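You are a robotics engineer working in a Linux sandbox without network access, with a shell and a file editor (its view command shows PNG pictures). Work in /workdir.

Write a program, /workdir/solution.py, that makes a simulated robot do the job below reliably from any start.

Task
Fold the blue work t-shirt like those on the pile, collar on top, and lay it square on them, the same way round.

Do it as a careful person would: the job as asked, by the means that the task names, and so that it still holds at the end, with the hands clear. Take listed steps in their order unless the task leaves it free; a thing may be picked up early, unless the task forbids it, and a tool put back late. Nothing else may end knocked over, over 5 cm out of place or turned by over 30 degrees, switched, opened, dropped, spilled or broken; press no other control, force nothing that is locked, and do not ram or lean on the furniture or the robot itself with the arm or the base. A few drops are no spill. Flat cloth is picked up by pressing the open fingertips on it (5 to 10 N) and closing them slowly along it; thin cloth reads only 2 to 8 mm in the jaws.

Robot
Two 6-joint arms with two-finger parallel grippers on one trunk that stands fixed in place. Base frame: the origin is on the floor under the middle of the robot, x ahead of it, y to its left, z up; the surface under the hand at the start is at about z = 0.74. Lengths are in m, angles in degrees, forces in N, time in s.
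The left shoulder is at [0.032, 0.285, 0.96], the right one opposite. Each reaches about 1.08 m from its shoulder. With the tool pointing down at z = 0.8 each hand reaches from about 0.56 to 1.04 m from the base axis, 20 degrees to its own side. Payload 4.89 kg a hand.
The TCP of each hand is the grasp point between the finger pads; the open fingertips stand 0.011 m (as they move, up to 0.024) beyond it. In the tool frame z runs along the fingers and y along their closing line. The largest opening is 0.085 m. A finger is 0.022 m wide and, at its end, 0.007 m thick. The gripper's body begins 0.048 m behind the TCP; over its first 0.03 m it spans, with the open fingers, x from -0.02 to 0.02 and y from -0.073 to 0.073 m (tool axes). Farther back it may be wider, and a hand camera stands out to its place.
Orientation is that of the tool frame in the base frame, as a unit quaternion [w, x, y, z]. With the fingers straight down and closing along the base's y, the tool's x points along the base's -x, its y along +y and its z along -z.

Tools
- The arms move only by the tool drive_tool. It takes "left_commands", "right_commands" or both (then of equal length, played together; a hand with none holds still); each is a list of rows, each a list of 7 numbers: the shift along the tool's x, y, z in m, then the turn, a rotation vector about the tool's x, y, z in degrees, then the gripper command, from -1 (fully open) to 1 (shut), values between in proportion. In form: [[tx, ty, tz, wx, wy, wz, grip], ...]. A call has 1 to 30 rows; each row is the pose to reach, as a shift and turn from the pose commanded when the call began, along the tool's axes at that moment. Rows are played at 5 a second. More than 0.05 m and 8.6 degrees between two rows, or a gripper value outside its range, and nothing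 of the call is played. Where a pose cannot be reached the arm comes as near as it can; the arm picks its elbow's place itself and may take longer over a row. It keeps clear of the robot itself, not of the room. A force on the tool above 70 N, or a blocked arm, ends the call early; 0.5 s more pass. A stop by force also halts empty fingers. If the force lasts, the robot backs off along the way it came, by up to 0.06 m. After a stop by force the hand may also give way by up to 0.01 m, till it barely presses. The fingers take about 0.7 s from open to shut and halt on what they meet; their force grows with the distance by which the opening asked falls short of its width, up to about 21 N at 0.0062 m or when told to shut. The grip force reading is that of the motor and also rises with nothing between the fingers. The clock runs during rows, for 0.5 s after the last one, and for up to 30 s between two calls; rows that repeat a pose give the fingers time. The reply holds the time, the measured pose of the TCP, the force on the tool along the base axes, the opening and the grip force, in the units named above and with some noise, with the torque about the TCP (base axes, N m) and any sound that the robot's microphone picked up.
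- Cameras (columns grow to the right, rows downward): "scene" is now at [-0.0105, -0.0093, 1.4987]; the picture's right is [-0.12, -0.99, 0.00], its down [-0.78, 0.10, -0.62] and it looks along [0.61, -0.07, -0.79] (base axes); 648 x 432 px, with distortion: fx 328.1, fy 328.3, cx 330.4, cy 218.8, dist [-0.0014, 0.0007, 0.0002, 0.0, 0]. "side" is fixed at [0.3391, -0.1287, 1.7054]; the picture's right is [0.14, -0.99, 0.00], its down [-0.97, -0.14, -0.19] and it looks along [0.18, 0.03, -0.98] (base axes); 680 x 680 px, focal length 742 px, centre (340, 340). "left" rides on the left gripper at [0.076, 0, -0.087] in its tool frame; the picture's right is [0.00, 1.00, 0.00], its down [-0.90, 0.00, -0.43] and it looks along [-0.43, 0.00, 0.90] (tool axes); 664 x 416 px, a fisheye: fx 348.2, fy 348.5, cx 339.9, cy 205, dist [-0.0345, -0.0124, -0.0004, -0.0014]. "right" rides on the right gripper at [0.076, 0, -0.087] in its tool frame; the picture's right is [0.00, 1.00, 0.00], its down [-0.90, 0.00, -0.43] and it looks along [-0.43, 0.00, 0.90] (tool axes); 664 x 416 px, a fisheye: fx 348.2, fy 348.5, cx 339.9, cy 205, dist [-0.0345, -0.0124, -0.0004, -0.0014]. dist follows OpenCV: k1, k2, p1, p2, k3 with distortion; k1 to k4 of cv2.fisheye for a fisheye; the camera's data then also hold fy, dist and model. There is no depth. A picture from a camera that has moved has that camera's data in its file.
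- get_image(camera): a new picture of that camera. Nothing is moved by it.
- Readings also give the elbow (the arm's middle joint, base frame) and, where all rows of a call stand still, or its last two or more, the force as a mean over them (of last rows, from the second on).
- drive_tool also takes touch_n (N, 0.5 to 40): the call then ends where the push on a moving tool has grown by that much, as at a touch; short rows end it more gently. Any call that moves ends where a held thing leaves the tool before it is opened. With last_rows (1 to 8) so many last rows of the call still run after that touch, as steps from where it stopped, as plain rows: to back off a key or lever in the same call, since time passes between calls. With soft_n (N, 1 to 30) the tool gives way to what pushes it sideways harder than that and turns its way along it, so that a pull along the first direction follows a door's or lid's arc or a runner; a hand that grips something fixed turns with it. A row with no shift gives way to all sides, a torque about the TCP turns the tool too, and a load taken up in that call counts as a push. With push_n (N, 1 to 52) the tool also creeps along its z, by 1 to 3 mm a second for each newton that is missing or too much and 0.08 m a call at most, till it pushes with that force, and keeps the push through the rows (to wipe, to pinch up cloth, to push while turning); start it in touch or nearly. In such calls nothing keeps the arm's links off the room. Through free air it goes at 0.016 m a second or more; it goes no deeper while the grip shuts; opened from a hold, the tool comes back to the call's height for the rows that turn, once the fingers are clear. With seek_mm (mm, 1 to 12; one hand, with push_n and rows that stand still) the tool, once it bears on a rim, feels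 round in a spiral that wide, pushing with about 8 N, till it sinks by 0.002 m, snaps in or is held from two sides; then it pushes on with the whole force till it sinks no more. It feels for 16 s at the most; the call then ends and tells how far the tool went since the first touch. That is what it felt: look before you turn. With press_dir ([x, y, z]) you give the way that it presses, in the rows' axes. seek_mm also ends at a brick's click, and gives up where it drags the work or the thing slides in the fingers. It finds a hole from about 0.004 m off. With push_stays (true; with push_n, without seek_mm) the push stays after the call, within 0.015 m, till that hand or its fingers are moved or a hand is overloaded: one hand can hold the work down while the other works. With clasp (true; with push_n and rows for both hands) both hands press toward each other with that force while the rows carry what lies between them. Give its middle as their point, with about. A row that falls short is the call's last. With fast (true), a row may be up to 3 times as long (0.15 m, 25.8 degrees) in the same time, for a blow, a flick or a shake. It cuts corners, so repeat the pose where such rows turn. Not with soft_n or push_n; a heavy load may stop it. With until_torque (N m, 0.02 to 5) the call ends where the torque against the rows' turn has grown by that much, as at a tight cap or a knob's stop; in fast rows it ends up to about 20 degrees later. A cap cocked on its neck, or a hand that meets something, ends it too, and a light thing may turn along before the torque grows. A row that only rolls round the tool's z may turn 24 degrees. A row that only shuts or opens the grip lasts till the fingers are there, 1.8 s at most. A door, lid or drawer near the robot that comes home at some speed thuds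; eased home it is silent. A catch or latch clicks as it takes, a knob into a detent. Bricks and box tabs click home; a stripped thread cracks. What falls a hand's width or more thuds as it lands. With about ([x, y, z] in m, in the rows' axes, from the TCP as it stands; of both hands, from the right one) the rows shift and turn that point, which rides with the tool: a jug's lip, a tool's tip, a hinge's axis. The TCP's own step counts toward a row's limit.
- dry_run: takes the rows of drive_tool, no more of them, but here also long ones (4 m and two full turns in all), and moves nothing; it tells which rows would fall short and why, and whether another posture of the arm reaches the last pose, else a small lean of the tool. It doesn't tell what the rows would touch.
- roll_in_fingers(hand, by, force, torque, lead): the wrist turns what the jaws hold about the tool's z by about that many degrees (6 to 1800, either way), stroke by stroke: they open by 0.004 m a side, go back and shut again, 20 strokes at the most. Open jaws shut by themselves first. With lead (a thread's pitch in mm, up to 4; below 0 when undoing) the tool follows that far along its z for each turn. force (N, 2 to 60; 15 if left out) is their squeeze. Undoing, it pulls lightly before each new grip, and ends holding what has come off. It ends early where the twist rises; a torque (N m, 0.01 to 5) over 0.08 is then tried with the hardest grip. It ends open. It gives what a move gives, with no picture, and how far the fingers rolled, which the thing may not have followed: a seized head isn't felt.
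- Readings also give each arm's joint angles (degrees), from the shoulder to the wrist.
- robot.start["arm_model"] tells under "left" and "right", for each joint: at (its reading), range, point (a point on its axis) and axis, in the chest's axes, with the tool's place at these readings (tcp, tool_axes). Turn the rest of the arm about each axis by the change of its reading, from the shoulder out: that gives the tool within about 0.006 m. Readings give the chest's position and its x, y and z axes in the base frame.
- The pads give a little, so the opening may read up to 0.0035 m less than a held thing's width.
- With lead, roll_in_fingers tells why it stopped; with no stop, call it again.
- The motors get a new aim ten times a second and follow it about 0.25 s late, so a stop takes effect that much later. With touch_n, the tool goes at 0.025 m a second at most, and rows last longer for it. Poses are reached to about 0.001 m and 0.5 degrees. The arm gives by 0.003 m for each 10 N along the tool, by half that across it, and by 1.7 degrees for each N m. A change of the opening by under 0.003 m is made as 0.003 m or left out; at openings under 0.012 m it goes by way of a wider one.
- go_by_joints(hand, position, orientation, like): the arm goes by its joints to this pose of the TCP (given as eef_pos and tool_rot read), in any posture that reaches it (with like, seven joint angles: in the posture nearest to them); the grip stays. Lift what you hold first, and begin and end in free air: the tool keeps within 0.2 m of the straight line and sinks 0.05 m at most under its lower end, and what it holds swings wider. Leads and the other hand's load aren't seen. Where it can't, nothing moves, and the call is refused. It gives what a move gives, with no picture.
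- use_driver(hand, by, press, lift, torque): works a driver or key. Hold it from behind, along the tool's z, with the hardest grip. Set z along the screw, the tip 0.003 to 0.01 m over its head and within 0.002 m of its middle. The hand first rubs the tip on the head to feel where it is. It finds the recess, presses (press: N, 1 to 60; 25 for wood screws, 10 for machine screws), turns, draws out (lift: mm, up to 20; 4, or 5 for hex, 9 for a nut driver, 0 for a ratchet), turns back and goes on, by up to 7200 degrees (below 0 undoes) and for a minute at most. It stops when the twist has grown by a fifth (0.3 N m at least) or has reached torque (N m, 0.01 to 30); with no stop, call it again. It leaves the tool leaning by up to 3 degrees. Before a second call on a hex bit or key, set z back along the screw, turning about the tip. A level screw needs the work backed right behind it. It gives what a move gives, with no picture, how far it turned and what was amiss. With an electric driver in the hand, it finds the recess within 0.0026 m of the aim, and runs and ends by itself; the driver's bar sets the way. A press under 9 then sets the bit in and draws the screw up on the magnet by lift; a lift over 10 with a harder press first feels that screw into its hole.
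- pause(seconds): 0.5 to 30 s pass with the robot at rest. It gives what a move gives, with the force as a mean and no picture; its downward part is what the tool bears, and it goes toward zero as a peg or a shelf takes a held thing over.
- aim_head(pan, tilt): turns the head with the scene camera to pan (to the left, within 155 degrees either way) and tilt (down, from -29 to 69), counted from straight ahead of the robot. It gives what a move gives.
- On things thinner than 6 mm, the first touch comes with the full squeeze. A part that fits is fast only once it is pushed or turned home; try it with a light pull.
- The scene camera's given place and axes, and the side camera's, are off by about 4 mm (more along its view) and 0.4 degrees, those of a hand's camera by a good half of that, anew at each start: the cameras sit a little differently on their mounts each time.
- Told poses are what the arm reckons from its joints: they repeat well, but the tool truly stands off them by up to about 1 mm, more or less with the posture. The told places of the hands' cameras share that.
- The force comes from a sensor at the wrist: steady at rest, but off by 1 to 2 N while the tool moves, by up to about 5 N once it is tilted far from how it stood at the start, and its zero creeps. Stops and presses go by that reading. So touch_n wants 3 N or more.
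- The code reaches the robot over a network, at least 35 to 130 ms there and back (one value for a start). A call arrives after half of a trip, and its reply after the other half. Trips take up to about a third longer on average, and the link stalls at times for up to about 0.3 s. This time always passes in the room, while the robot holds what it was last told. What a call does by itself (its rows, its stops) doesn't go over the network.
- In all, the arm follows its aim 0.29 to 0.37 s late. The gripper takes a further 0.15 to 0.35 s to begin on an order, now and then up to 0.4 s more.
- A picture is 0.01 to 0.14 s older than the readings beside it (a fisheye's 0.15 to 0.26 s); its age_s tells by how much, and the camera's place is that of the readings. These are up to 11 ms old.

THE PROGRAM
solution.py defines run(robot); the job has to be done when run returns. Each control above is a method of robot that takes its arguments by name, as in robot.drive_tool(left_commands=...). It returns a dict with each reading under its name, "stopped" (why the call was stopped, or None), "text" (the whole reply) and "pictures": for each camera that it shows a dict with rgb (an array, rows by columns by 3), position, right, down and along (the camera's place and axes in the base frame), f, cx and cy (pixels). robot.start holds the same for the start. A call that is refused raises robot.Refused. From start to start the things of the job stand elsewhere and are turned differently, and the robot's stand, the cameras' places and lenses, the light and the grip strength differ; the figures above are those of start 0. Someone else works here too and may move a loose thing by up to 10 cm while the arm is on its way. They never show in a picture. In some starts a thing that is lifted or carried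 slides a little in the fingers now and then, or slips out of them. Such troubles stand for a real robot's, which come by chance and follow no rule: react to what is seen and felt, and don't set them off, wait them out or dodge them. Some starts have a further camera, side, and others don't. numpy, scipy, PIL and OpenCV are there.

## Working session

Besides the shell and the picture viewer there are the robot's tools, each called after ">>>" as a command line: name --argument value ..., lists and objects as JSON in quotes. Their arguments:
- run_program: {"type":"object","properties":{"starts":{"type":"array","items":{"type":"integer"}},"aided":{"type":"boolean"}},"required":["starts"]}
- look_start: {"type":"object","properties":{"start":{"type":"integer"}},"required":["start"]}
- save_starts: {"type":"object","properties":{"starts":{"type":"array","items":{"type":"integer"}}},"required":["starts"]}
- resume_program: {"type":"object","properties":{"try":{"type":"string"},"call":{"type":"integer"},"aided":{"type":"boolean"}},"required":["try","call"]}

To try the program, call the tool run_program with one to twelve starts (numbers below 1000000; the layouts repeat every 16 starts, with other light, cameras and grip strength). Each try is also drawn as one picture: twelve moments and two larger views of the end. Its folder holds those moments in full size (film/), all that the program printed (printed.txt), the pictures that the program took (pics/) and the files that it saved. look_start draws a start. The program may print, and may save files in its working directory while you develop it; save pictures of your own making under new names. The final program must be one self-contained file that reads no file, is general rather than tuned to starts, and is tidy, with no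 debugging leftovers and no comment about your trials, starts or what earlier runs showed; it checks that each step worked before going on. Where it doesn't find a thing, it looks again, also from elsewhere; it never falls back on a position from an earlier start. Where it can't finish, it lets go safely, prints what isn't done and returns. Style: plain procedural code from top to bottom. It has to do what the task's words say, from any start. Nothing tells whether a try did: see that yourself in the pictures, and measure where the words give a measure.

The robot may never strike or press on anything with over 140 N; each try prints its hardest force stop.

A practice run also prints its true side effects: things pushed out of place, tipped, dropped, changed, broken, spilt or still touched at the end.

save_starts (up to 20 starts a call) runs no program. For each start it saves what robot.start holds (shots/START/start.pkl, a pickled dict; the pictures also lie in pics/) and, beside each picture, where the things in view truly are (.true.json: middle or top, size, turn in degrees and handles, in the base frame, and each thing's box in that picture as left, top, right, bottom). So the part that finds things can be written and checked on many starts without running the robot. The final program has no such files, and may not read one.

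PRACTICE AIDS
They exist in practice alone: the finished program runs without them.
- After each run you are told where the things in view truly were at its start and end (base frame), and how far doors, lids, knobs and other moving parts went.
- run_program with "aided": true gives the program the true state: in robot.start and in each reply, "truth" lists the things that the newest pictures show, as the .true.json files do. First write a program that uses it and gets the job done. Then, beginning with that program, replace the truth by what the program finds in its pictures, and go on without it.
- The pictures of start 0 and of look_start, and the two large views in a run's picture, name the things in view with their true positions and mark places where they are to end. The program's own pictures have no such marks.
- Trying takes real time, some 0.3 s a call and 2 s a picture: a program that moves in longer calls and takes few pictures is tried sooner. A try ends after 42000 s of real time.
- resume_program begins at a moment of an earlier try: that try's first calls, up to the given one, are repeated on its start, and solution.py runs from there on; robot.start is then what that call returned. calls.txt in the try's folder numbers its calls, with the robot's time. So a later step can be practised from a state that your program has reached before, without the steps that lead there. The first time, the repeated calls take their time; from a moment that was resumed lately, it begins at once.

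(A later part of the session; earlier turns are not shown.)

```bash
cd /workdir && mkdir -p old/dev026 && cp dev/*.py old/dev026/ && wc -l dev/*.py && cat dev/core.py
```

```text
   458 dev/core.py
     9 dev/e1.py
    17 dev/e2.py
    19 dev/e3.py
    32 dev/e4.py
    33 dev/e5.py
    68 dev/e6.py
   204 dev/e7.py
    45 dev/e8.py
    37 dev/e9.py
    98 dev/exp.py
   335 dev/fold.py
   162 dev/grip.py
   357 dev/lib.py
     7 dev/res.py
   102 dev/shape.py
   284 dev/spread.py
    74 dev/survey.py
  2341 total
import time, pickle  #dbg
from itertools import islice, product

import numpy as np
import cv2
from scipy import ndimage
from scipy.spatial.transform import Rotation

HANDS = ("left", "right")
OTHER = {"left": "right", "right": "left"}
OUT = {"left": 1.0, "right": -1.0}
UP = np.array([0.0, 0.0, 1.0])
TABLE = 0.74
UPPER, FORE, OFFSET, WRIST, TOOL = 0.425, 0.392, 0.127, 0.1, 0.242
FOOT = {"left": np.array([0.06, 0.42, 0.96]), "right": np.array([0.06, -0.42, 0.96])}
CELL = 0.003
GRID = np.stack(np.meshgrid(np.arange(0.1, 1.6, CELL), np.arange(-1.4, 1.3, CELL), indexing="ij"), -1)
TIME_LIMIT = 2000
S = {}


class Trouble(Exception):
    pass


def note(*a):  #dbg
    with open("log.txt", "a") as f:  #dbg
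        print(*[np.round(x, 3).tolist() if isinstance(x, (np.ndarray, float)) else x for x in a], file=f)  #dbg


def save(name, im):  #dbg
    S["n"] = S.get("n", 0) + 1  #dbg
    cv2.imwrite(f"d{S['n']:03d}_{name}.png", im)  #dbg


# ---------------------------------------------------------------- geometry

def unit(v):
    v = np.asarray(v, float)
    return v / (np.linalg.norm(v) + 1e-12)


def heading(deg):
    return np.array([np.cos(np.radians(deg)), np.sin(np.radians(deg))])


def bearing(v):
    return float(np.degrees(np.arctan2(v[1], v[0])))


def wrap(deg, period=360.0):
    return (deg + period / 2) % period - period / 2


def leftward(v):
    return np.array([-v[1], v[0]])


def at(xy, z):
    return np.array([xy[0], xy[1], z])


def turned(axis, deg):
    return Rotation.from_rotvec(unit(axis) * np.radians(deg)).as_matrix()


def down(yaw=0.0, tilt=0.0):
    """Tool pointing down, jaws closing across the heading yaw, fingers tilted toward that heading."""
    return turned(UP, yaw) @ turned([0, -1, 0], tilt) @ np.diag([-1.0, 1.0, -1.0])


def posture(hand, p, R):
    """Joint places of an arm for a tool pose; span is the distance from shoulder to wrist."""
    wrist = np.asarray(p) - TOOL * R[:, 2]
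    d = wrist - FOOT[hand]
    pan = np.arctan2(d[1], d[0]) + OUT[hand] * np.arcsin(OFFSET / max(np.hypot(d[0], d[1]), OFFSET))
    ahead = np.array([np.cos(pan), np.sin(pan), 0.0])
    across = np.cross(UP, ahead)
    link = unit(np.cross(R[:, 2], across))
    cuff = wrist - WRIST * link
    r, h = (cuff - FOOT[hand]) @ ahead, cuff[2] - FOOT[hand][2]
    span = np.hypot(r, h)
    rise = np.arctan2(h, r) + np.arccos(np.clip((UPPER ** 2 + span ** 2 - FORE ** 2) / (2 * UPPER * span), -1, 1))
    roll = np.degrees(np.arctan2(-R[:, 0] @ np.cross(link, R[:, 2]), -R[:, 0] @ link))
    return {"span": span, "roll": roll, "wrist": wrist, "cuff": cuff, "inward": -OUT[hand] * across,
            "elbow": FOOT[hand] + UPPER * (np.cos(rise) * ahead + np.sin(rise) * UP)}


def reaches(hand, p, R, floor=TABLE, most=0.803):
    a = posture(hand, p, R)
    if not (0.175 <= a["span"] <= most and abs(a["roll"]) < 168):
        return False
    bench = S["bench"]
    for end, radius in [(end, r) for *ends, r in limbs(hand, p, R, 0.045)[4:10] for end in ends]:
        if (end[2] - radius < floor + 0.006 or end[0] + radius > bench.get("back", 9) - 0.02
                or end[1] - radius < bench.get("right", -9) or np.hypot(end[0], end[1]) - radius < 0.08):
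            return False
    return True


def leaned(hand, p, R, limit=90, floor=TABLE, wish=0):
    """R leaned away from the arm's foot just as far as it takes to reach p; None where p is out of reach."""
    axis = np.cross(at(np.asarray(p) - FOOT[hand], 0), UP)
    for angle in sorted(range(-30, limit + 1, 2), key=lambda a: abs(a - wish)):
        if reaches(hand, p, turned(axis, angle) @ R, floor):
            return turned(axis, angle) @ R
    return None


def fingertip(width):
    """How far the fingertips stand beyond the TCP at this opening."""
    return np.sqrt(0.0572 ** 2 - (width / 2 - 0.0049) ** 2) - 0.0326


def limbs(hand, p, R, width):
    """The arm as capsules (end, end, radius), the four of the fingers first."""
    a = posture(hand, p, R)
    side, foot, elbow, cuff = a["inward"], FOOT[hand], a["elbow"], a["cuff"]
    half, z = width / 2, R[:, 2]
    parts = []
    for y in (R[:, 1], -R[:, 1]):
        parts += [(p + y * (half + 0.004) + z * (fingertip(width) - 0.006), p + y * (half + 0.008) - z * 0.02, 0.015),
                  (p + y * (half + 0.015) - z * 0.03, p + y * (half / 2 + 0.03) - z * 0.08, 0.024)]
    return parts + [(p - z * 0.07, p - z * 0.1, 0.035), (p - z * 0.095, p - z * 0.095 + R[:, 0] * 0.08, 0.026),
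                    (a["wrist"] - z * 0.02, p - z * 0.09, 0.052), (cuff, a["wrist"], 0.06),
                    (cuff - side * OFFSET, cuff + side * 0.02, 0.058), (elbow, cuff - side * OFFSET, 0.058),
                    (elbow + side * 0.16, elbow, 0.075), (foot + side * 0.138, elbow + side * 0.131, 0.066),
                    (foot, foot + side * 0.17, 0.075), (foot - UP * 0.15, foot, 0.08)]


def beads(parts):
    """Capsules as rows of spheres: x, y, z, radius."""
    return np.array([[*(a + (b - a) * s), r] for a, b, r in parts
                     for s in np.linspace(0, 1, int(np.linalg.norm(b - a) / (0.6 * r)) + 2)])


def gap(a, b):
    return float((np.linalg.norm(a[:, None, :3] - b[None, :, :3], axis=-1) - a[:, None, 3] - b[None, :, 3]).min())


def best_pair(options, width, before):
    """Of each hand's options (cost, place, turn) the cheapest two that keep the arms apart, also at the poses before them, or None."""
    arms = {}
    for pair in sorted(product(*(range(len(options[h])) for h in HANDS)), key=lambda ks: sum(options[h][k][0] for h, k in zip(HANDS, ks))):
        for h, k in zip(HANDS, pair):
            if (h, k) not in arms:
                arms[h, k] = [beads(limbs(h, *one, width)) for one in (options[h][k][1:], before(h, *options[h][k][1:]))]
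        if all(gap(*both) > 0.02 for both in zip(*(arms[key] for key in zip(HANDS, pair)))):
            return {h: options[h][k][1:] for h, k in zip(HANDS, pair)}
    return None


# ---------------------------------------------------------------- motion

def pose(hand):
    w, x, y, z = S["now"][hand + "_tool_rot"]
    return np.array(S["now"][hand + "_eef_pos"], float), Rotation.from_quat([x, y, z, w]).as_matrix()


def yaw_of(R):
    return bearing(R[:, 1]) - 90


def fingertips(hand):
    p, R = pose(hand)
    return p + R[:, 2] * fingertip(0.0)


def opening(hand):
    return S["now"][hand + "_grip_width"]


def holds(hand):
    return S["jaw"][hand] == 0 and opening(hand) > 0.0012


def both_hold():
    return all(holds(h) for h in HANDS)


def take(reply):
    if "left_eef_pos" in reply:
        S["now"] = reply
    return reply


def play(paths, **options):
    """Play rows of (position, rotation, opening) for one or both hands; returns why it stopped, if it did."""
    count = len(next(iter(paths.values())))
    for first in range(0, count, 30):
        commands = {}
        for hand, path in paths.items():
            p0, R0 = pose(hand)
            commands[hand + "_commands"], last = [], np.zeros(3)
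            for p, R, S["jaw"][hand] in path[first:first + 30]:
                spin = Rotation.from_matrix(R0.T @ R).as_rotvec(degrees=True)
                last = spin - 360 * unit(spin) * (np.linalg.norm(spin - last) > 180)
                commands[hand + "_commands"].append([float(v) for v in (*R0.T @ (p - p0), *last, np.clip(1 - 2 * S["jaw"][hand] / 0.085, -1, 1))])
        t0 = time.time()  #dbg
        r = take(S["robot"].drive_tool(**commands, **options))
        extra = [l for l in r["text"].split("\n") if l and not l.startswith(("left_", "right_", "time_s", "chest", "head", "left joints", "right joints", "truth"))]  #dbg
        if extra: note("   >>", " / ".join(extra)[:300])  #dbg
        note(f"t={r['time_s']:.1f} n={min(30, count - first)} real={time.time() - t0:.0f}", *[f"| {h[0]} {np.round(r[h+'_eef_pos'],3)} F{r[h+'_wrist_force']} w={r[h+'_grip_width']}" for h in HANDS])  #dbg
        if r["stopped"]:
            return r["stopped"]
        if any(np.linalg.norm(pose(h)[0] - paths[h][first:first + 30][-1][0]) > 0.015 for h in paths):
            return "fell short"
    return None


def rows(ways, step):
    """Rows from the present poses through waypoints (position, rotation[, opening]), the hands in step."""
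    last = {h: pose(h) for h in ways}
    width = dict(S["jaw"])
    paths = {h: [] for h in ways}
    for k in range(len(next(iter(ways.values())))):
        legs, count = {}, 1
        for h, way in ways.items():
            (p0, R0), (p, R) = last[h], way[k][:2]
            width[h] = way[k][2] if len(way[k]) > 2 else width[h]
            spin = Rotation.from_matrix(R0.T @ R).as_rotvec()
            rolls = [posture(h, p0 + (p - p0) * s, R0 @ Rotation.from_rotvec(spin * s).as_matrix())["roll"] for s in (0, 0.5, 1)]
            if abs(rolls[1] - (rolls[0] + rolls[2]) / 2) > 130:
                spin -= 2 * np.pi * unit(spin)
            count = max(count, int(np.ceil(max(np.linalg.norm(p - p0) / step, np.degrees(np.linalg.norm(spin)) / max(7.8, 170 * step)))))
            legs[h], last[h] = (p0, R0, p, spin), (p, R)
        for h, (p0, R0, p, spin) in legs.items():
            paths[h] += [(p0 + (p - p0) * s, R0 @ Rotation.from_rotvec(spin * s).as_matrix(), width[h])
                         for s in np.arange(1, count + 1) / count]
    return paths


def move(ways, step=0.045, rest=0, **options):
    """Go through the waypoints in rows of this length and wait there for some rows; returns why it stopped, if it did."""
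    paths = {h: path + path[-1:] * rest for h, path in rows(ways, step).items()}
    why = play(paths, **options, **({"fast": True} if step > 0.046 else {}))
    if why in ("fell short",) or (why and "left the tool" in why):
        why = play(rows({h: way[-1:] for h, way in ways.items()}, min(step, 0.045)), **options)
    return why


def room_along(ways):
    """The least room between the arms on the way through waypoints for both hands."""
    paths = rows(ways, 0.05)
    return min(gap(*(beads(limbs(h, *row)) for h, row in zip(HANDS, both))) for both in zip(*(paths[h] for h in HANDS)))


def park(hand):
    """A pose beside the work from which the arm hides little of the bench."""
    return (*spot(hand, [0.42, 0.62 if hand == "left" else -0.4, 1.05]), 0.045)


def travel(goals, clear=0.12, rest=1):
    """Raise open hands clear of the cloth and bring them to their goals (place, turn, opening) so that the arms keep apart."""
    options = {}
    for h in HANDS:
        p, R = pose(h)
        high = p + R[:, 2] * max(TABLE + clear - p[2], 0) / min(R[2, 2], -0.5)
        risen = (high, next(turn for turn in (leaned(h, high, R), R) if turn is not None))
        if h in goals:
            options[h] = [[risen, via, goals[h]] for via in (goals[h], risen, park(h))]
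        else:
            options[h] = [[(p, R)] * 3] + [[risen, park(h), park(h)]] * (not holds(h))
    best, most = None, -np.inf
    for ks in sorted(product(*(range(len(options[h])) for h in HANDS)), key=sum):
        ways = {h: options[h][k][:3 if any(ks) else 2] for h, k in zip(HANDS, ks)}
        room = room_along(ways)
        if room > most + 0.002:
            best, most = {h: ways[h] for h, k in zip(HANDS, ks) if k or h in goals}, room
        if most > 0.015:
            break
    if most <= 0.015 or any(ks): note("travel", ks, most)  #dbg
    return move(best, step=0.08, rest=rest)


def spot(hand, p, yaw=0.0, wish=0):
    """A pose at p with the tool as upright as the arm's reach allows, drawn in where p is too far."""
    p = np.asarray(p, float)
    for _ in range(60):
        R = leaned(hand, p, down(yaw), wish=wish)
        if R is not None:
            return p, R
        p = p + 0.01 * unit(FOOT[hand] + [0.45, 0, 0] - p)
    raise Trouble("a place is out of reach")


def carrying(tips, turns, toward, wish=0, floor=TABLE, last=None):
    """Poses that bring both shut hands' fingertips to these points, coming from the last ones, or None.

    The tools keep these turns but for a lean toward a direction, as near the wish as reach and room allow."""
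    def halfway(h, p, R):
        return ((p + last[h][0]) / 2, Rotation.from_matrix([R, last[h][1]]).mean().as_matrix()) if last else (p, R)

    def gets_there(h, p, R):
        if R[2, 2] > -0.3 or not reaches(h, p, R, floor):
            return False
        way = [posture(h, *one) for one in (last[h] if last else (p, R), halfway(h, p, R), (p, R))]
        return way[1]["span"] < 0.81 and np.ptp([a["roll"] for a in way]) < 150

    toward, options = at(toward, 0), {}
    for h in HANDS:
        if np.linalg.norm(tips[h] - FOOT[h]) > 1.14:
            return None
        leans = [(abs(tip - wish) + abs(bank), turned(np.cross(UP, toward), tip) @ turned(toward, bank) @ turns[h])
                 for tip, bank in product(range(-60, 61, 10), repeat=2)]
        leans = [(cost + (0.5 * np.degrees(np.arccos(min(R[:, 2] @ last[h][1][:, 2], 1))) if last else 0), tips[h] - R[:, 2] * fingertip(0.0), R) for cost, R in leans]
        options[h] = list(islice((o for o in sorted(leans, key=lambda o: o[0]) if gets_there(h, *o[1:])), 40))
    return best_pair(options, 0.03, halfway)


def route(start, stations):
    """The poses of both hands at these stations, each given as for carrying, coming from the start's; None if there is no way."""
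    poses = [start]
    for station in stations:
        poses.append(carrying(*station, last=poses[-1]))
        if poses[-1] is None:
            return None
    return {h: [both[h] for both in poses[1:]] for h in HANDS}


def carry(stations, step=0.045, rest=0):
    """Take both hands through these stations; they have to get there and still hold the cloth."""
    ways = route({h: pose(h) for h in HANDS}, stations)
    if ways is None:
        raise Trouble("a place is out of reach")
    if move(ways, step, rest) or not both_hold():
        raise Trouble("the cloth was lost on the way")


def set_jaws(hands, width):
    return play({h: [(*pose(h), width)] for h in hands})


# ---------------------------------------------------------------- pictures

def project(pic, points):
    d = (points - np.asarray(pic["position"])).astype(np.float32)
    x, y, z = (d @ np.asarray(pic[k], np.float32) for k in ("right", "down", "along"))
    k = pic.get("dist")
    if pic.get("model") == "fisheye":
        r = np.hypot(x, y) + 1e-9
        t = np.arctan2(r, z)
        s = t * np.polyval([k[3], k[2], k[1], k[0], 1], t * t) / r
        u, v, ok = x * s, y * s, t < 0.98
    else:
        u, v = x / np.maximum(z, 0.02), y / np.maximum(z, 0.02)
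        r2 = u * u + v * v
        ok = (z > 0.02) & (r2 < 4)
        if k is not None:
            s = np.polyval([k[4], k[1], k[0], 1], r2)
            u, v = u * s + 2 * k[2] * u * v + k[3] * (r2 + 2 * u * u), v * s + k[2] * (r2 + 2 * v * v) + 2 * k[3] * u * v
    u, v = u * pic["f"] + pic["cx"], v * pic.get("fy", pic["f"]) + pic["cy"]
    height, width = pic["rgb"].shape[:2]
    return u, v, ok & (u >= 1) & (v >= 1) & (u <= width - 2) & (v <= height - 2)


def rays(pic, u, v):
    x, y = (u - pic["cx"]) / pic["f"], (v - pic["cy"]) / pic.get("fy", pic["f"])
    z = np.ones_like(x)
    if pic.get("model") == "fisheye":
        k, t = pic["dist"], np.linspace(0, 1.4, 200)
        r = np.hypot(x, y) + 1e-9
        t = np.interp(r, t * np.polyval([k[3], k[2], k[1], k[0], 1], t * t), t)
        x, y, z = x / r * np.sin(t), y / r * np.sin(t), np.cos(t)
    d = np.stack([x, y, z], -1) @ np.array([pic["right"], pic["down"], pic["along"]])
    return d / np.linalg.norm(d, axis=-1, keepdims=True)


def behind_arms(pic, camera):
    """The pixels that show the robot's own arms."""
    height, width = pic["rgb"].shape[:2]
    d = rays(pic, *np.meshgrid(np.arange(1.5, width, 4), np.arange(1.5, height, 4))).astype(np.float32)
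    hit = np.zeros(d.shape[:2], bool)
    for hand in HANDS:
        parts = limbs(hand, *pose(hand), opening(hand))
        for bead in beads(parts[:5] if hand == camera else parts):
            c = (bead[:3] - pic["position"]).astype(np.float32)
            hit |= d @ c > np.sqrt(max(c @ c - bead[3] ** 2, 0))
    return cv2.resize(hit.astype(np.uint8), (width, height), interpolation=cv2.INTER_NEAREST) > 0


def picture(camera, reply=None):
    """A picture with its blue cloth, the yellow and white of the print on it, and the arms marked."""
    reply = reply or take(S["robot"].get_image(camera=camera))
    for t in reply.get("truth", []):  #dbg
        if t["name"].startswith("blue"): S["truth"] = t; note("   truth", camera, t.get("own_corners"), t.get("neck"), t.get("lies_open"), t.get("top_z"))  #dbg
    S["piletruth"] = [(t["centre"], t["yaw"] + 90) for t in reply.get("truth", []) if t["name"].startswith("folded")]  #dbg
    pic = dict(reply["pictures"][camera])
    tone = np.log(cv2.GaussianBlur(pic["rgb"].astype(np.float32), (0, 0), 0.9) + 4)
    blue, green = tone[..., 2] - tone[..., 1], tone[..., 1] - tone[..., 0]
    cloth = ((blue - 0.6 * green > 0.08) & (blue > 0.11)).astype(np.uint8)
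    pic["arms"] = behind_arms(pic, camera).astype(np.uint8)
    pic["cloth"] = ndimage.binary_fill_holes(cv2.morphologyEx(cloth, cv2.MORPH_OPEN, np.ones((3, 3), np.uint8))).astype(np.uint8)
    if camera != "side": S["pk"] = S.get("pk", 0) + 1; pickle.dump({"now": {k: v for k, v in S["now"].items() if k not in ("pictures", "truth", "text")}, "camera": camera, "pile": S["pile"], "bench": S["bench"], "truth": S.get("truth"), "pos": pic["position"], "piletruth": S.get("piletruth"), "pic": {**reply["pictures"][camera], "rgb": cv2.imencode(".png", pic["rgb"])[1]}}, open(f"p{S['pk']:03d}_{camera}.pkl", "wb")); note("   pic", S["pk"], camera)  #dbg
    pic["tone"] = np.stack([tone[..., 1], green, blue], -1)
    return pic


def head_picture(point):
    d = np.asarray(point, float) - S["eye"]
    tilt = np.clip(np.degrees(np.arctan2(-d[2], np.hypot(d[0], d[1]))), -25, 68)
    if np.hypot(bearing(d) - S["gaze"][0], tilt - S["gaze"][1]) > 4:
        S["gaze"] = (bearing(d), float(tilt))
        take(S["robot"].aim_head(pan=S["gaze"][0], tilt=S["gaze"][1]))
    return picture("scene")


def level(xy, z):
    return np.concatenate([xy, np.full(xy.shape[:-1] + (1,), z)], -1)


def lookup(pic, points):
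    """For a sheet of points in the room: where the picture shows cloth, where it shows anything, and the tones."""
    u, v, ok = project(pic, points)
    u, v = u.astype(np.float32), v.astype(np.float32)
    seen = ok & (cv2.remap(pic["arms"] * 255, u, v, cv2.INTER_LINEAR) == 0)
    cloth = seen & (cv2.remap(pic["cloth"] * 255, u, v, cv2.INTER_LINEAR) > 127)
    return cloth, seen, cv2.remap(pic["tone"], u, v, cv2.INTER_LINEAR)


def blobs(mask, least):
    """The filled patches of a mask with at least so many cells, largest first."""
    labels, count = ndimage.label(ndimage.binary_fill_holes(mask))
    sizes = np.bincount(labels.ravel(), minlength=count + 1)
    return [labels == k for k in np.argsort(-sizes) if k and sizes[k] >= least]


def grown(mask, cells):
    return cv2.dilate(mask.astype(np.uint8), cv2.getStructuringElement(cv2.MORPH_ELLIPSE, (2 * cells + 1,) * 2)) > 0


def cell_of(xy):
    return tuple(np.clip(np.round((np.asarray(xy)[:2] - GRID[0, 0]) / CELL).astype(int), 0, np.array(GRID.shape[:2]) - 1))


def time_left():
    return S["now"]["time_s"] < S["until"]


def begin(robot):
    S.clear()
    S.update(robot=robot, now=robot.start, gaze=(999.0, 999.0), bench={}, pile=None, home=None, stacked=False, tried=[])
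    S["jaw"] = {h: opening(h) if opening(h) > 0.015 else 0.0 for h in HANDS}
    S["eye"] = np.array([-0.03, 0.0, 1.48])


def topview(name, pic, marks=(), lines=(), z=TABLE + 0.004, other=None):  #dbg
    im, best = np.zeros(GRID.shape[:2] + (3,), "u1"), np.full(GRID.shape[:2], 99.0)  #dbg
    for q in [pic] + [other] * (other is not None):  #dbg
        u, v, ok = project(q, level(GRID, z))  #dbg
        u[~ok] = -9  #dbg
        cost = np.linalg.norm(level(GRID, z) - q["position"], axis=-1) + 100 * ~ok + 5 * cv2.remap(q["arms"], u.astype("f4"), v.astype("f4"), cv2.INTER_NEAREST)  #dbg
        im[cost < best] = cv2.remap(q["rgb"][..., ::-1].copy(), u.astype("f4"), v.astype("f4"), cv2.INTER_LINEAR)[cost < best]  #dbg
        best = np.minimum(best, cost)  #dbg
    for m in marks: cv2.circle(im, tuple(int(x) for x in cell_of(m)[::-1]), 3, (0, 0, 255), 1)  #dbg
    for l in lines: cv2.polylines(im, [np.array([cell_of(m)[::-1] for m in l], np.int32)], True, (0, 255, 255), 1)  #dbg
    save(name, im[:400, 130:830][::-1, ::-1])  #dbg
```

```bash
cd /workdir && cat dev/grip.py dev/spread.py
```

```text
# ---------------------------------------------------------------- taking hold of cloth

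ANY_TIP = 0.1


def left_end(pile):
    return placed([FOLDED_WIDTH / 2, 0], pile)[1] + FOLDED_LENGTH / 2 * abs(heading(pile[2])[1])


def work_y(span):
    """Where along the bench something so wide lies clear of the pile and best in reach of both hands."""
    return float(max(min(0.0, S["bench"]["left"] - 0.1 - span / 2), left_end(S["pile"]) + 0.04 + span / 2))


def on_pile(xy):
    """The places on the bench that the pile covers or hides from the head."""
    d, axis = xy - S["pile"][:2], heading(S["pile"][2])
    return (np.abs(d @ axis - 0.03) < FOLDED_LENGTH / 2 + 0.06) & (np.abs(d @ leftward(axis) + 0.02) < FOLDED_WIDTH / 2 + 0.05)


def on_bench(xy):
    bench = S["bench"]
    return (xy[..., 0] > bench["front"] - 0.1) & (xy[..., 0] < bench["back"] + 0.2) & (xy[..., 1] < bench["left"] + 0.05) & ~on_pile(xy)


def shirt_in(pic):
    """The shirt's patch on the bench (or None), the cells that the picture shows, and their tones."""
    cloth, seen, tone = lookup(pic, level(GRID, TABLE + 0.004))
    free = on_bench(GRID)
    found = blobs(cloth & free, 0.004 / CELL ** 2)
    return (found[0] if found else None), seen & free, tone


def see_shirt(near):
    """The shirt on the bench as the head sees it."""
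    for y in (near[1], near[1] + 0.4, near[1] - 0.4):
        pic = head_picture([near[0], y, TABLE])
        shirt, seen, tone = shirt_in(pic)
        if shirt is not None:
            S["dbgpic"] = pic  #dbg
            S["shirt"] = GRID[shirt].mean(0)
            return shirt, seen, tone
    raise Trouble("the shirt is not in sight")


def farthest(points, way, depth=0.012):
    along = points @ way
    return points[(along > along.max() - depth) & (np.linalg.norm(points - points[along.argmax()], axis=1) < 0.04)].mean(0)


def touching(xy, R, width, up):
    """The TCP's place when the lowest point of the fingertips is so far above the bench at xy."""
    return at(xy, TABLE + up + 0.011 * abs(R[2, 0])) - R[:, 2] * fingertip(width)


def grasps(hand, xy, yaw, leeway, exact=False):
    """The ways in which a hand can put both fingertips on the bench at xy, the jaws closing about across yaw."""
    pan, found = bearing(xy - FOOT[hand][:2]), []
    pan = yaw if exact else pan + np.clip(wrap(yaw_of(pose(hand)[1]) - pan), -45, 45)
    for turn in range(-leeway, leeway + 1, 15):
        for tilt in range(-40, 41, 10):
            R = down(pan + wrap(yaw + turn - pan, 180), tilt)
            if xy[0] - 0.03 * abs(R[0, 1]) > S["bench"]["front"] + 0.005 and all(reaches(hand, touching(xy, R, 0.04, up), R) for up in (0, 0.12)):
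                found.append((abs(turn) + 1.2 * abs(tilt), touching(xy, R, 0.04, 0.03), R))
    return found


def grasp_turns(targets, leeway, ways=None, yaws=None):
    """Places and turns of the tools for the targets (point, inward) at which the arms keep apart, or None."""
    places = {h: np.maximum(target[0], [S["bench"]["front"] + 0.018, -9]) for h, target in targets.items()}
    options = {h: [(0, *pose(h))] for h in HANDS}
    for h, inner in toward_other(places).items():
        options[h] = grasps(h, places[h] + 0.018 * inner, yaws[h] if yaws else bearing(ways[h]) + 90 if ways else bearing(targets[h][1]), leeway, bool(yaws))
    poses = best_pair(options, 0.045, lambda h, p, R: (p + 0.09 * UP * (h in targets), R))
    return poses and {h: (places[h], poses[h][1]) for h in targets}


def hover(goals, width):
    """Bring open hands above their goals (place, turn)."""
    return travel({h: (touching(xy, R, width, 0.12), R, width) for h, (xy, R) in goals.items()})


def toward_other(places):
    """For two hands at work close together, the way from each to the other; else nothing."""
    near = len(places) == 2 and np.linalg.norm(places["left"] - places["right"]) < 0.3
    return {h: unit(places[OTHER[h]] - places[h])[:2] if near else np.zeros(2) for h in places}


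def pinch(goals, width, inner, raised=0.0):
    """Press the open fingertips on the cloth and close them along the bench; a finger on a hand's inner side stays in place."""
    if move({h: [(touching(xy, R, width, up + raised), R, width) for up in (0.04, 0.008, 0.002, -0.001)] for h, (xy, R) in goals.items()}):
        return
    parts = (0.75, 0.5, 0.25, 0.0, 0.0) if any(inner[h].any() for h in goals) else (0.6, 0.0)
    if play({h: [(touching(xy + inner[h] * width * (1 - s) / 2, R, s * width, raised - 0.001 * (s > 0)), R, s * width) for s in parts] for h, (xy, R) in goals.items()}):
        set_jaws(goals, 0.0)


def close_look(hand, point, inward, corner):
    """Where the hand's camera finds an edge or a corner that was seen from afar: (point, inward) or None."""
    pic = picture(hand)
    steps = np.arange(-0.12, 0.12, 0.0015)
    area = point + np.stack(np.meshgrid(steps, steps, indexing="ij"), -1)
    found = corner and blobs(lookup(pic, level(area, TABLE + 0.004))[0] & (np.linalg.norm(area - point, axis=-1) < corner + 0.02), 150)
    if found:
        points = area[found[0]]
        end = farthest(points, -inward, 0.004)
        if np.linalg.norm(end - point) < corner:
            return end, unit(points[np.linalg.norm(points - end, axis=1) < 0.035].mean(0) - end)
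    if 0 < corner < ANY_TIP:
        return None
    ends = edge_scan(pic, between(*(point + 0.06 * inward + s * leftward(inward) for s in (-0.012, 0.012)), 7), -inward, reach=0.11)
    return (np.median(ends, 0), inward) if len(ends) > 2 else None


def take_hold(targets, leeway=90, width=0.04, inset=0.014, ways=None, yaws=None, least=0.0):
    """Pinch with each hand its target (point on the outline, inward, search radius for a corner or 0 for an edge), at least so thick.

    The jaws close along the edge, or else along the hand's way, which makes the pinch a hinge."""
    for deeper in (0.0, 0.004, 0.008):
        goals = grasp_turns(targets, leeway, ways, yaws)
        if not goals:
            note("no grasp", targets)  #dbg
            return False
        let_go(targets)
        if hover(goals, max(width, 0.045)):
            return False
        found = {h: close_look(h, *target) for h, target in targets.items()}
        for h in targets: note("target", h, *targets[h], "->", *(found[h] or ()))  #dbg
        if not all(found.values()):
            return False
        for h, (point, inward) in found.items():
            depth = inset / max(inward @ ways[h], 0.7) if ways else inset + 0.004 * (targets[h][2] > 0)
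            found[h] = (point + inward * (depth + deeper), inward)
        goals = grasp_turns(found, leeway, ways, yaws)
        if not goals:
            return False
        pinch(goals, width, ways or toward_other({h: xy for h, (xy, _) in goals.items()}))
        targets = {h: target for h, target in targets.items() if not holds(h) or opening(h) < least}
        if not targets:
            return True
    return False


def let_go(hands):
    if any(S["jaw"][h] < 0.02 for h in hands):
        set_jaws(hands, 0.045)


def withdraw(hands):
    """Open, rise clear of the cloth and go aside."""
    let_go(hands)
    travel({h: park(h) for h in hands}, 0.16, 0)


def look_along(fit, stations, width, height=0.27):
    """The hands' pictures from above the shirt, so far down from its top, looking toward the collar."""
    let_go(stations)
    travel({h: (*spot(h, at(placed(place, fit), TABLE + height), fit[2] + 180), width) for h, place in stations.items()})
    return {h: picture(h) for h in stations}



# ---------------------------------------------------------------- opening the shirt up

AHEAD = {"left": 0.0, "right": 0.0}


def hanging(hands):
    """How far the shirt hangs below the hands; None where they have lost it."""
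    top = np.mean([pose(h)[0] for h in hands], 0)
    pic = head_picture(top - UP * 0.3)
    ys = [pose(h)[0][1] for h in hands]
    y, depth = np.meshgrid(np.arange(min(ys) - 0.13, max(ys) + 0.13, 0.004), np.arange(0.0, top[2] - TABLE + 0.05, 0.004))
    sheet = np.stack([0 * y + top[0], y, top[2] - depth], -1)
    cloth, seen, tone = lookup(pic, sheet)
    sight = sheet - pic["position"]
    behind = pic["position"] + sight * (TABLE - pic["position"][2]) / np.minimum(sight[..., 2:], -0.01)
    found = blobs(cloth & ~on_pile(behind[..., :2]), 300)
    if not found or not all(holds(h) for h in hands):
        return None
    note("hanging", float(depth[found[0]].max()), print_on(found[0], seen, tone).sum(), max(ys) - min(ys))  #dbg
    return float(depth[found[0]].max())


def first_grip():
    """Take a pointed lobe of the heap."""
    shirt, seen, _ = see_shirt(S["shirt"])
    for hand in (S["first"], OTHER[S["first"]]):
        R = leaned(hand, at(S["shirt"] - [0.08, 0], TABLE + 0.3), down(), 20)
        if R is not None:
            move({hand: [(at(S["shirt"] - [0.08, 0], TABLE + 0.3), R, 0.085)], OTHER[hand]: [park(OTHER[hand])]}, step=0.08, rest=1)
            close = shirt_in(picture(hand))
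            if close[0] is not None and (close[0] & shirt).sum() > 0.6 * shirt.sum():
                shirt, seen = close[:2]
            break
    edge = outline(shirt)
    bend, blind = bends(edge), grown(~seen, 4)
    middle = box_of(edge)[0]
    tips = [k for k in np.flatnonzero(bend >= ndimage.maximum_filter1d(bend, 11, mode="wrap")) if not blind[cell_of(edge[k])]]
    tips.sort(key=lambda k: abs(wrap(bearing(edge[k] - middle) + 130)) + max(0, 60 - bend[k]))
    note("tips", [(round(bearing(edge[k] - middle)), round(bend[k])) for k in tips])  #dbg
    for k in tips:
        inward = leftward(unit(edge[(k + 6) % len(edge)] - edge[k - 6]))
        if any(np.linalg.norm(edge[k] - p) < 0.03 for p in S["tried"]):
            continue
        for hand in (S["first"], OTHER[S["first"]]):
            if grasps(hand, edge[k], bearing(inward), 90):
                if np.linalg.norm(pose(OTHER[hand])[0] - park(OTHER[hand])[0]) > 0.05:
                    withdraw([OTHER[hand]])
                S["tried"].append(edge[k])
                return take_hold({hand: (edge[k], inward, 0.02 if bend[k] > 40 else 0)})
    S["tried"] = []
    return False


def second_grip(hand):
    """Let the shirt hang from one hand, trail its lowest tip on the bench and take that; returns the length between."""
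    free, side = OTHER[hand], OUT[hand]
    x, y = max(S["bench"]["front"] + 0.14, 0.55), min(work_y(0.6), 0.22) + 0.08 * (hand == "right")
    p = pose(hand)[0]
    let_go([free])
    move({hand: [spot(hand, at(p, max(p[2], 1.0))), spot(hand, [x, y + 0.1 * side, 1.3]), spot(hand, [x, y + 0.1 * side, 1.56])],
          free: [spot(free, at(pose(free)[0], 1.05)), park(free), park(free)]}, step=0.08, rest=2)
    depth = hanging([hand])
    if depth is None:
        return None
    S["shirt"], way = np.array([x, y]), [spot(hand, [x, y - 0.03 * side, TABLE + depth + 0.04])]
    for aside, lower in ((0.3, 0.22), (0.36, 0.36)):
        move({hand: way + [spot(hand, [x, y + aside * side, TABLE + max(depth - lower, 0.15)])]}, step=0.06)
        way = []
        cloth = lookup(head_picture([x, y, TABLE]), level(GRID, TABLE + 0.004))[0]
        found = blobs(cloth & on_bench(GRID) & (np.abs(GRID[..., 0] - x) < 0.2), 0.002 / CELL ** 2)
        if found and take_hold({free: (farthest(GRID[np.any(found, 0)], np.array([0, -side])), np.array([0, side]), ANY_TIP)}):
            S["newer"] = free
            return min(depth - 0.08, np.linalg.norm(pose("left")[0] - pose("right")[0]) + 0.15)
        withdraw([free])
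    return None


def lift_and_stretch(span, yaws, drop, known=False):
    """Raise both hands before the head, the right one lower by drop, and draw them apart till the cloth between them is taut.

    Where the length between them is known, the force on them tells how far that is; else they feel for it."""
    x, y = max(S["bench"]["front"] + 0.14, 0.5), min(work_y(span), 0.3)
    z = {h: 1.4 + OUT[h] * drop / 2 for h in HANDS}
    ends = {h: spot(h, [x, y + OUT[h] * 0.42, z[h]], yaws[h]) for h in HANDS}
    starts = {h: pose(h)[0] for h in HANDS}
    goals = {h: np.array([x, y + OUT[h] * span / 2, z[h]]) for h in HANDS}
    middle = {h: spot(h, at((starts[h] + goals[h]) / 2, max(1.1, max(p[2] for p in starts.values()))),
                      yaws[h] + wrap(yaw_of(pose(h)[1]) - yaws[h]) / 2) for h in HANDS}
    lean = {h: max((ends[h][1], spot(h, goals[h], yaws[h])[1]), key=lambda R: R[2, 2]) for h in HANDS}
    move({h: [middle[h], (goals[h], lean[h])] for h in HANDS}, step=0.07, rest=3 if known else 1)
    if not both_hold():
        return False
    if known:
        tension = (S["now"]["right_wrist_force"][1] - S["now"]["left_wrist_force"][1]) / 2
        wider = np.clip((2.6 - tension) / 50, 0, 0.04)
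        move({h: [(goals[h] + [0, OUT[h] * wider / 2, 0], lean[h])] for h in HANDS}, step=0.01)
    else:
        move({h: [(ends[h][0], lean[h])] for h in HANDS}, step=0.02, touch_n=S["taut"])
    return both_hold()


def lay_start():
    return max(S["bench"]["front"] - 0.08, 0.27)


def farthest_reach(y, height, yaws):
    """How far ahead both hands can hold the cloth at these places along the bench."""
    x = S["bench"]["back"] - 0.08
    while x > 0.6 and any(leaned(h, [x, y[h], TABLE + height], down(yaws[h]), 60) is None for h in HANDS):
        x -= 0.01
    return x


def lay_end(depth):
    """Lower the lower part of the hanging shirt on the bench and trail it some way, so that its end lies open."""
    span = pose("left")[0][1] - pose("right")[0][1] - 0.015
    middle = work_y(max(span + 0.06, 0.66))
    y = {h: middle + OUT[h] * span / 2 for h in HANDS}
    x0, end = lay_start(), max(S["bench"]["front"] + 0.09, 0.42)
    x1 = min(farthest_reach(y, 0.25, AHEAD), end + depth - 0.05)
    height = float(np.clip(1.15 * depth - 0.92 * (x1 - end), 0.07, 0.4))
    stations = np.linspace([x0, depth + 0.03], [x1, height], 4)
    move({h: [spot(h, [x, y[h], TABLE + up]) for x, up in stations] for h in HANDS}, step=0.06)
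    S["shirt"] = np.array([end + 0.15, middle])


def hem_corners(shirt, seen, depth):
    """The two corners of the laid shirt's near end, if that is straight and wide enough to be the hem.

    The side below the newer hold lies open; the other may be tucked under, which will do for the left one."""
    points = GRID[shirt]
    points = points[points[:, 0] < points[:, 0].min() + 0.17]
    left, right = (farthest(points, heading(a), 0.004) for a in (135, -135))
    along, width = unit(right - left), np.linalg.norm(right - left)
    edge = (outline(shirt) - left) @ np.array([along, leftward(along)]).T
    edge = edge[(edge[:, 0] > 0.03) & (edge[:, 0] < width - 0.03) & (edge[:, 1] < 0.1)]
    if len(edge) < 10 or not 0.31 < width < 0.51 or depth < 0.46:
        return None
    rough = np.abs(edge[:, 1] - np.polyval(np.polyfit(*edge.T, 2), edge[:, 0])).max()
    note("hem?", width, rough, np.abs(edge[:, 1]).max(), along, S["newer"], grown(~seen, 4)[cell_of(left)])  #dbg
    if rough > 0.013 or np.abs(edge[:, 1]).max() > 0.056 or abs(along[0]) > 0.34:
        return None
    if width < 0.43 and grown(~seen, 4)[cell_of(left)]:
        return right - along * min(width + 0.05, 0.43), right
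    return (left, right) if width > 0.43 or (S["newer"] == "right" and depth > 0.51) else None


def next_grip(shirt, hem):
    """Take the near end of the laid shirt: both corners where it is the hem, else its tip; returns the length held."""
    tip = farthest(GRID[shirt], heading(180))
    choices = [{h: (tip, heading(0), ANY_TIP)} for h in (OTHER[S["newer"]], S["newer"])]
    if hem:
        choices.insert(0, {h: (corner, heading(-45 * OUT[h]), 0.06) for h, corner in zip(HANDS, hem)})
    topview("hem" if hem else "tip", S["dbgpic"], hem or [tip])  #dbg
    targets = next((c for c in choices if grasp_turns(c, 90)), None)
    if targets is None or not take_hold(targets):
        withdraw([h for h in HANDS if not holds(h)] or [S["newer"]])
        return None
    S["newer"] = next(iter(targets))
    line = pose("left")[0] - pose("right")[0]
    return np.hypot(line[1], abs(line[0]) + abs(line[2])) - (0.0 if len(targets) == 2 else 0.07)


def hem_to_side(shirt):
    """With the shirt laid collar first from its hem, move the left hand to the shoulder below the right."""
    edge = outline(shirt)
    peak = farthest(edge, heading(-168), 0.002)
    shoulder = edge[(np.abs(np.linalg.norm(edge - peak, axis=1) - 0.085) + (edge[:, 1] > peak[1])).argmin()]
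    topview("collar", S["dbgpic"], [peak, shoulder])  #dbg
    if shoulder[0] - peak[0] > 0.07 or not 0.07 < peak[1] - pose("right")[0][1] < 0.26:
        note("no shoulder", peak, shoulder)  #dbg
        return False
    x = max(pose("right")[0][0] - 0.13, shoulder[0] + 0.27)
    move({h: [spot(h, [x, pose(h)[0][1] - 0.01 * OUT[h], TABLE + 0.08])] for h in HANDS}, step=0.06)
    let_go(["left"])
    move({"right": [spot("right", pose("right")[0] + [-0.02, -0.1, 0.03])],
          "left": [spot("left", pose("left")[0] + [-0.06, 0, 0.08])]}, step=0.06)
    return take_hold({"left": (shoulder, leftward(unit(shoulder - peak)), 0)}, 60)


def find_side():
    """Pass the shirt from hold to hold till the right hand has a corner of the hem and the left the shoulder of that side."""
    span = hem = None
    while time_left():
        S["lays"] += 1  #dbg
        if span is None or not both_hold():
            if not any(holds(h) for h in HANDS) and not first_grip():
                withdraw(HANDS)
                continue
            hem, span = None, second_grip("left" if holds("left") else "right")
        depth = span and lift_and_stretch(span, AHEAD, 0.0) and hanging(HANDS)
        span = None
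        if not depth:
            continue
        width = pose("left")[0][1] - pose("right")[0][1]
        by_hem = hem and depth > 0.55 and 0.3 < width < 0.53
        lay_end(depth)
        shirt, seen, _ = see_shirt(S["shirt"])
        hem = hem_corners(shirt, seen, depth)
        if (by_hem or not hem and depth > 0.64 and 0.41 < width < 0.53) and both_hold() and hem_to_side(shirt):
            return
        if both_hold():
            span = next_grip(shirt, hem)
    raise Trouble("the shirt could not be opened up")


def lay_side(depth, yaws, beyond):
    """Lay the shirt that hangs by a side with its collar to the left, that side folded over on top; returns its fit.

    The right hand holds the hem so far beyond the side's fold. The shirt is trailed a little toward its
    collar, which keeps the free corner of the hem from curling."""
    span = np.linalg.norm(fingertips("left") - fingertips("right")) - 0.002
    drop = fingertips("left")[2] - fingertips("right")[2]
    top = max(S["room"] + LENGTH, min(0.3, S["bench"]["left"] - 0.08))
    y, x0 = {"left": top - 0.03, "right": top - 0.03 - span}, lay_start()
    fold = max(x0 + S["drag"], S["bench"]["front"] + 0.03) + PATTERN[:, 0].max() + FOLDED_WIDTH / 2
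    fold = min(fold, farthest_reach(y, 0.05, yaws) - beyond / 2)
    ways = {}
    for h, extra in (("left", 0.0), ("right", beyond)):
        first, last = [x0, y[h] - 0.14 * (fold - x0), depth + 0.03 + OUT[h] * drop / 2], [fold + extra - 0.012, y[h] - OUT[h] * 0.002, 0.04]
        path = [*np.linspace(first, last, 4), [fold, y[h] - OUT[h] * 0.006, max(0.7 * extra, 0.02)], [fold - extra, y[h] - OUT[h] * 0.011, 0.012]]
        ways[h] = [spot(h, np.add(p, [0, 0, TABLE + 0.012]), yaws[h]) for p in path]
        ways[h] = [(p - R[:, 2] * fingertip(0.0) - 0.012 * UP, R) for p, R in ways[h]]
    move({h: way[:4] for h, way in ways.items()}, step=0.06)
    move({h: way[4:] for h, way in ways.items()}, step=0.03)
    S["shirt"] = np.array([fold - FOLDED_WIDTH / 2, top - LENGTH / 2])
    return np.array([fold - FOLDED_WIDTH / 2, top, -90.0])


def inspect_side(guess):
    """Let go and look at a shirt laid with its collar to the left.

    Returns its fit, the near corner of the hem, the near sleeve's tip, the far fold, whether the print shows,
    and how far it is from lying flat, 1 being what will just do."""
    pics = look_along(guess, {"left": [-0.08, 0.19], "right": [-0.08, 0.78]}, 0.085)
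    top, seen, tone = shirt_in(pics["left"])
    bottom = shirt_in(pics["right"])[0]
    if top is None or bottom is None:
        raise Trouble("the shirt did not come to lie open")
    fit, error = match_collar(top, seen, guess, (-0.2, 0.06))
    corner, tip = farthest(GRID[bottom], heading(guess[2] - 45), 0.004), farthest(GRID[top], heading(guess[2] - 95), 0.004)
    face_up = (print_on(top, seen, tone) & (np.linalg.norm(GRID - placed([0, 0.19], fit), axis=-1) < 0.11)).sum() > 30
    fit[2] = bearing(corner - fit[:2]) + np.degrees(np.arctan2(HALF_BODY, LENGTH))
    inward = heading(fit[2] + 90)
    far = np.concatenate([edge_scan(pics[h], placed(between([0.05, a], [0.05, b], 16), fit), inward) for h, a, b in (("left", 0.07, 0.3), ("right", 0.52, 0.65))])
    faults = np.array([(error - 0.0025) / 0.0012, (np.linalg.norm(corner - fit[:2]) - np.hypot(HALF_BODY, LENGTH)) / 0.03,
                       np.linalg.norm(tip - placed(PATTERN[5] * [-1, 1], fit)) / 0.045, wrap(fit[2] - guess[2]) / 10,
                       np.abs((far - fit[:2]) @ inward - FOLDED_WIDTH / 2).max(initial=0) / S["far tol"]])
    faults[0], faults[4] = max(faults[0], 0), min(faults[4], 2)
    note("far", (far[::3] - fit[:2]) @ inward)  #dbg
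    note("side", fit, "guess", guess, "faults", faults, "face", face_up, error)  #dbg
    topview("rough" if np.abs(faults).max() > 1 else "front" if face_up else "flat", pics["left"], [corner, tip], [placed(both_halves(PATTERN), fit)], other=pics["right"])  #dbg
    return fit, corner, tip, far, face_up, np.abs(faults).max()


def spread_out():
    """Bring the shirt to lie flat, print down, collar to the left and the far side folded in.

    Lifting it by the line of the near side's fold and laying it again turns it over, folds that side and smooths it."""
    while True:
        find_side()
        span, beyond = LENGTH - 0.06, HALF_BODY - 0.012 - FOLDED_WIDTH / 2
        yaws = {"left": np.clip(wrap(yaw_of(pose("left")[1]) - 90), -150, 90), "right": 45.0}
        for lay in range(7):
            S["lays"] += 1  #dbg
            depth = lift_and_stretch(span, yaws, S["drop"] - beyond, True) and hanging(HANDS)
            if not depth:
                break
            fit, corner, tip, far, face_up, fault = inspect_side(lay_side(depth, yaws, beyond))
            if lay and fault < 1 and not face_up:
                return fit, corner, tip, edge_line(far, heading(fit[2]))
            if S["now"]["time_s"] > S["until"] + 80: raise Trouble("no time")  #dbg
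            if fault > 2.3:
                withdraw(HANDS)
                take_hold({"left": (tip, heading(0), ANY_TIP)})
                break
            if not take_hold({"left": (placed([-FOLDED_WIDTH / 2 - 0.005, top_edge(FOLDED_WIDTH / 2)], fit), heading(fit[2] - 20), 0),
                              "right": (placed([-FOLDED_WIDTH / 2, LENGTH], fit), -heading(fit[2]), 0)}, 45):
                break
            span, beyond = np.linalg.norm(fingertips("left") - fingertips("right")), 0.0
            yaws = {h: yaw_of(pose(h)[1]) for h in HANDS}
```

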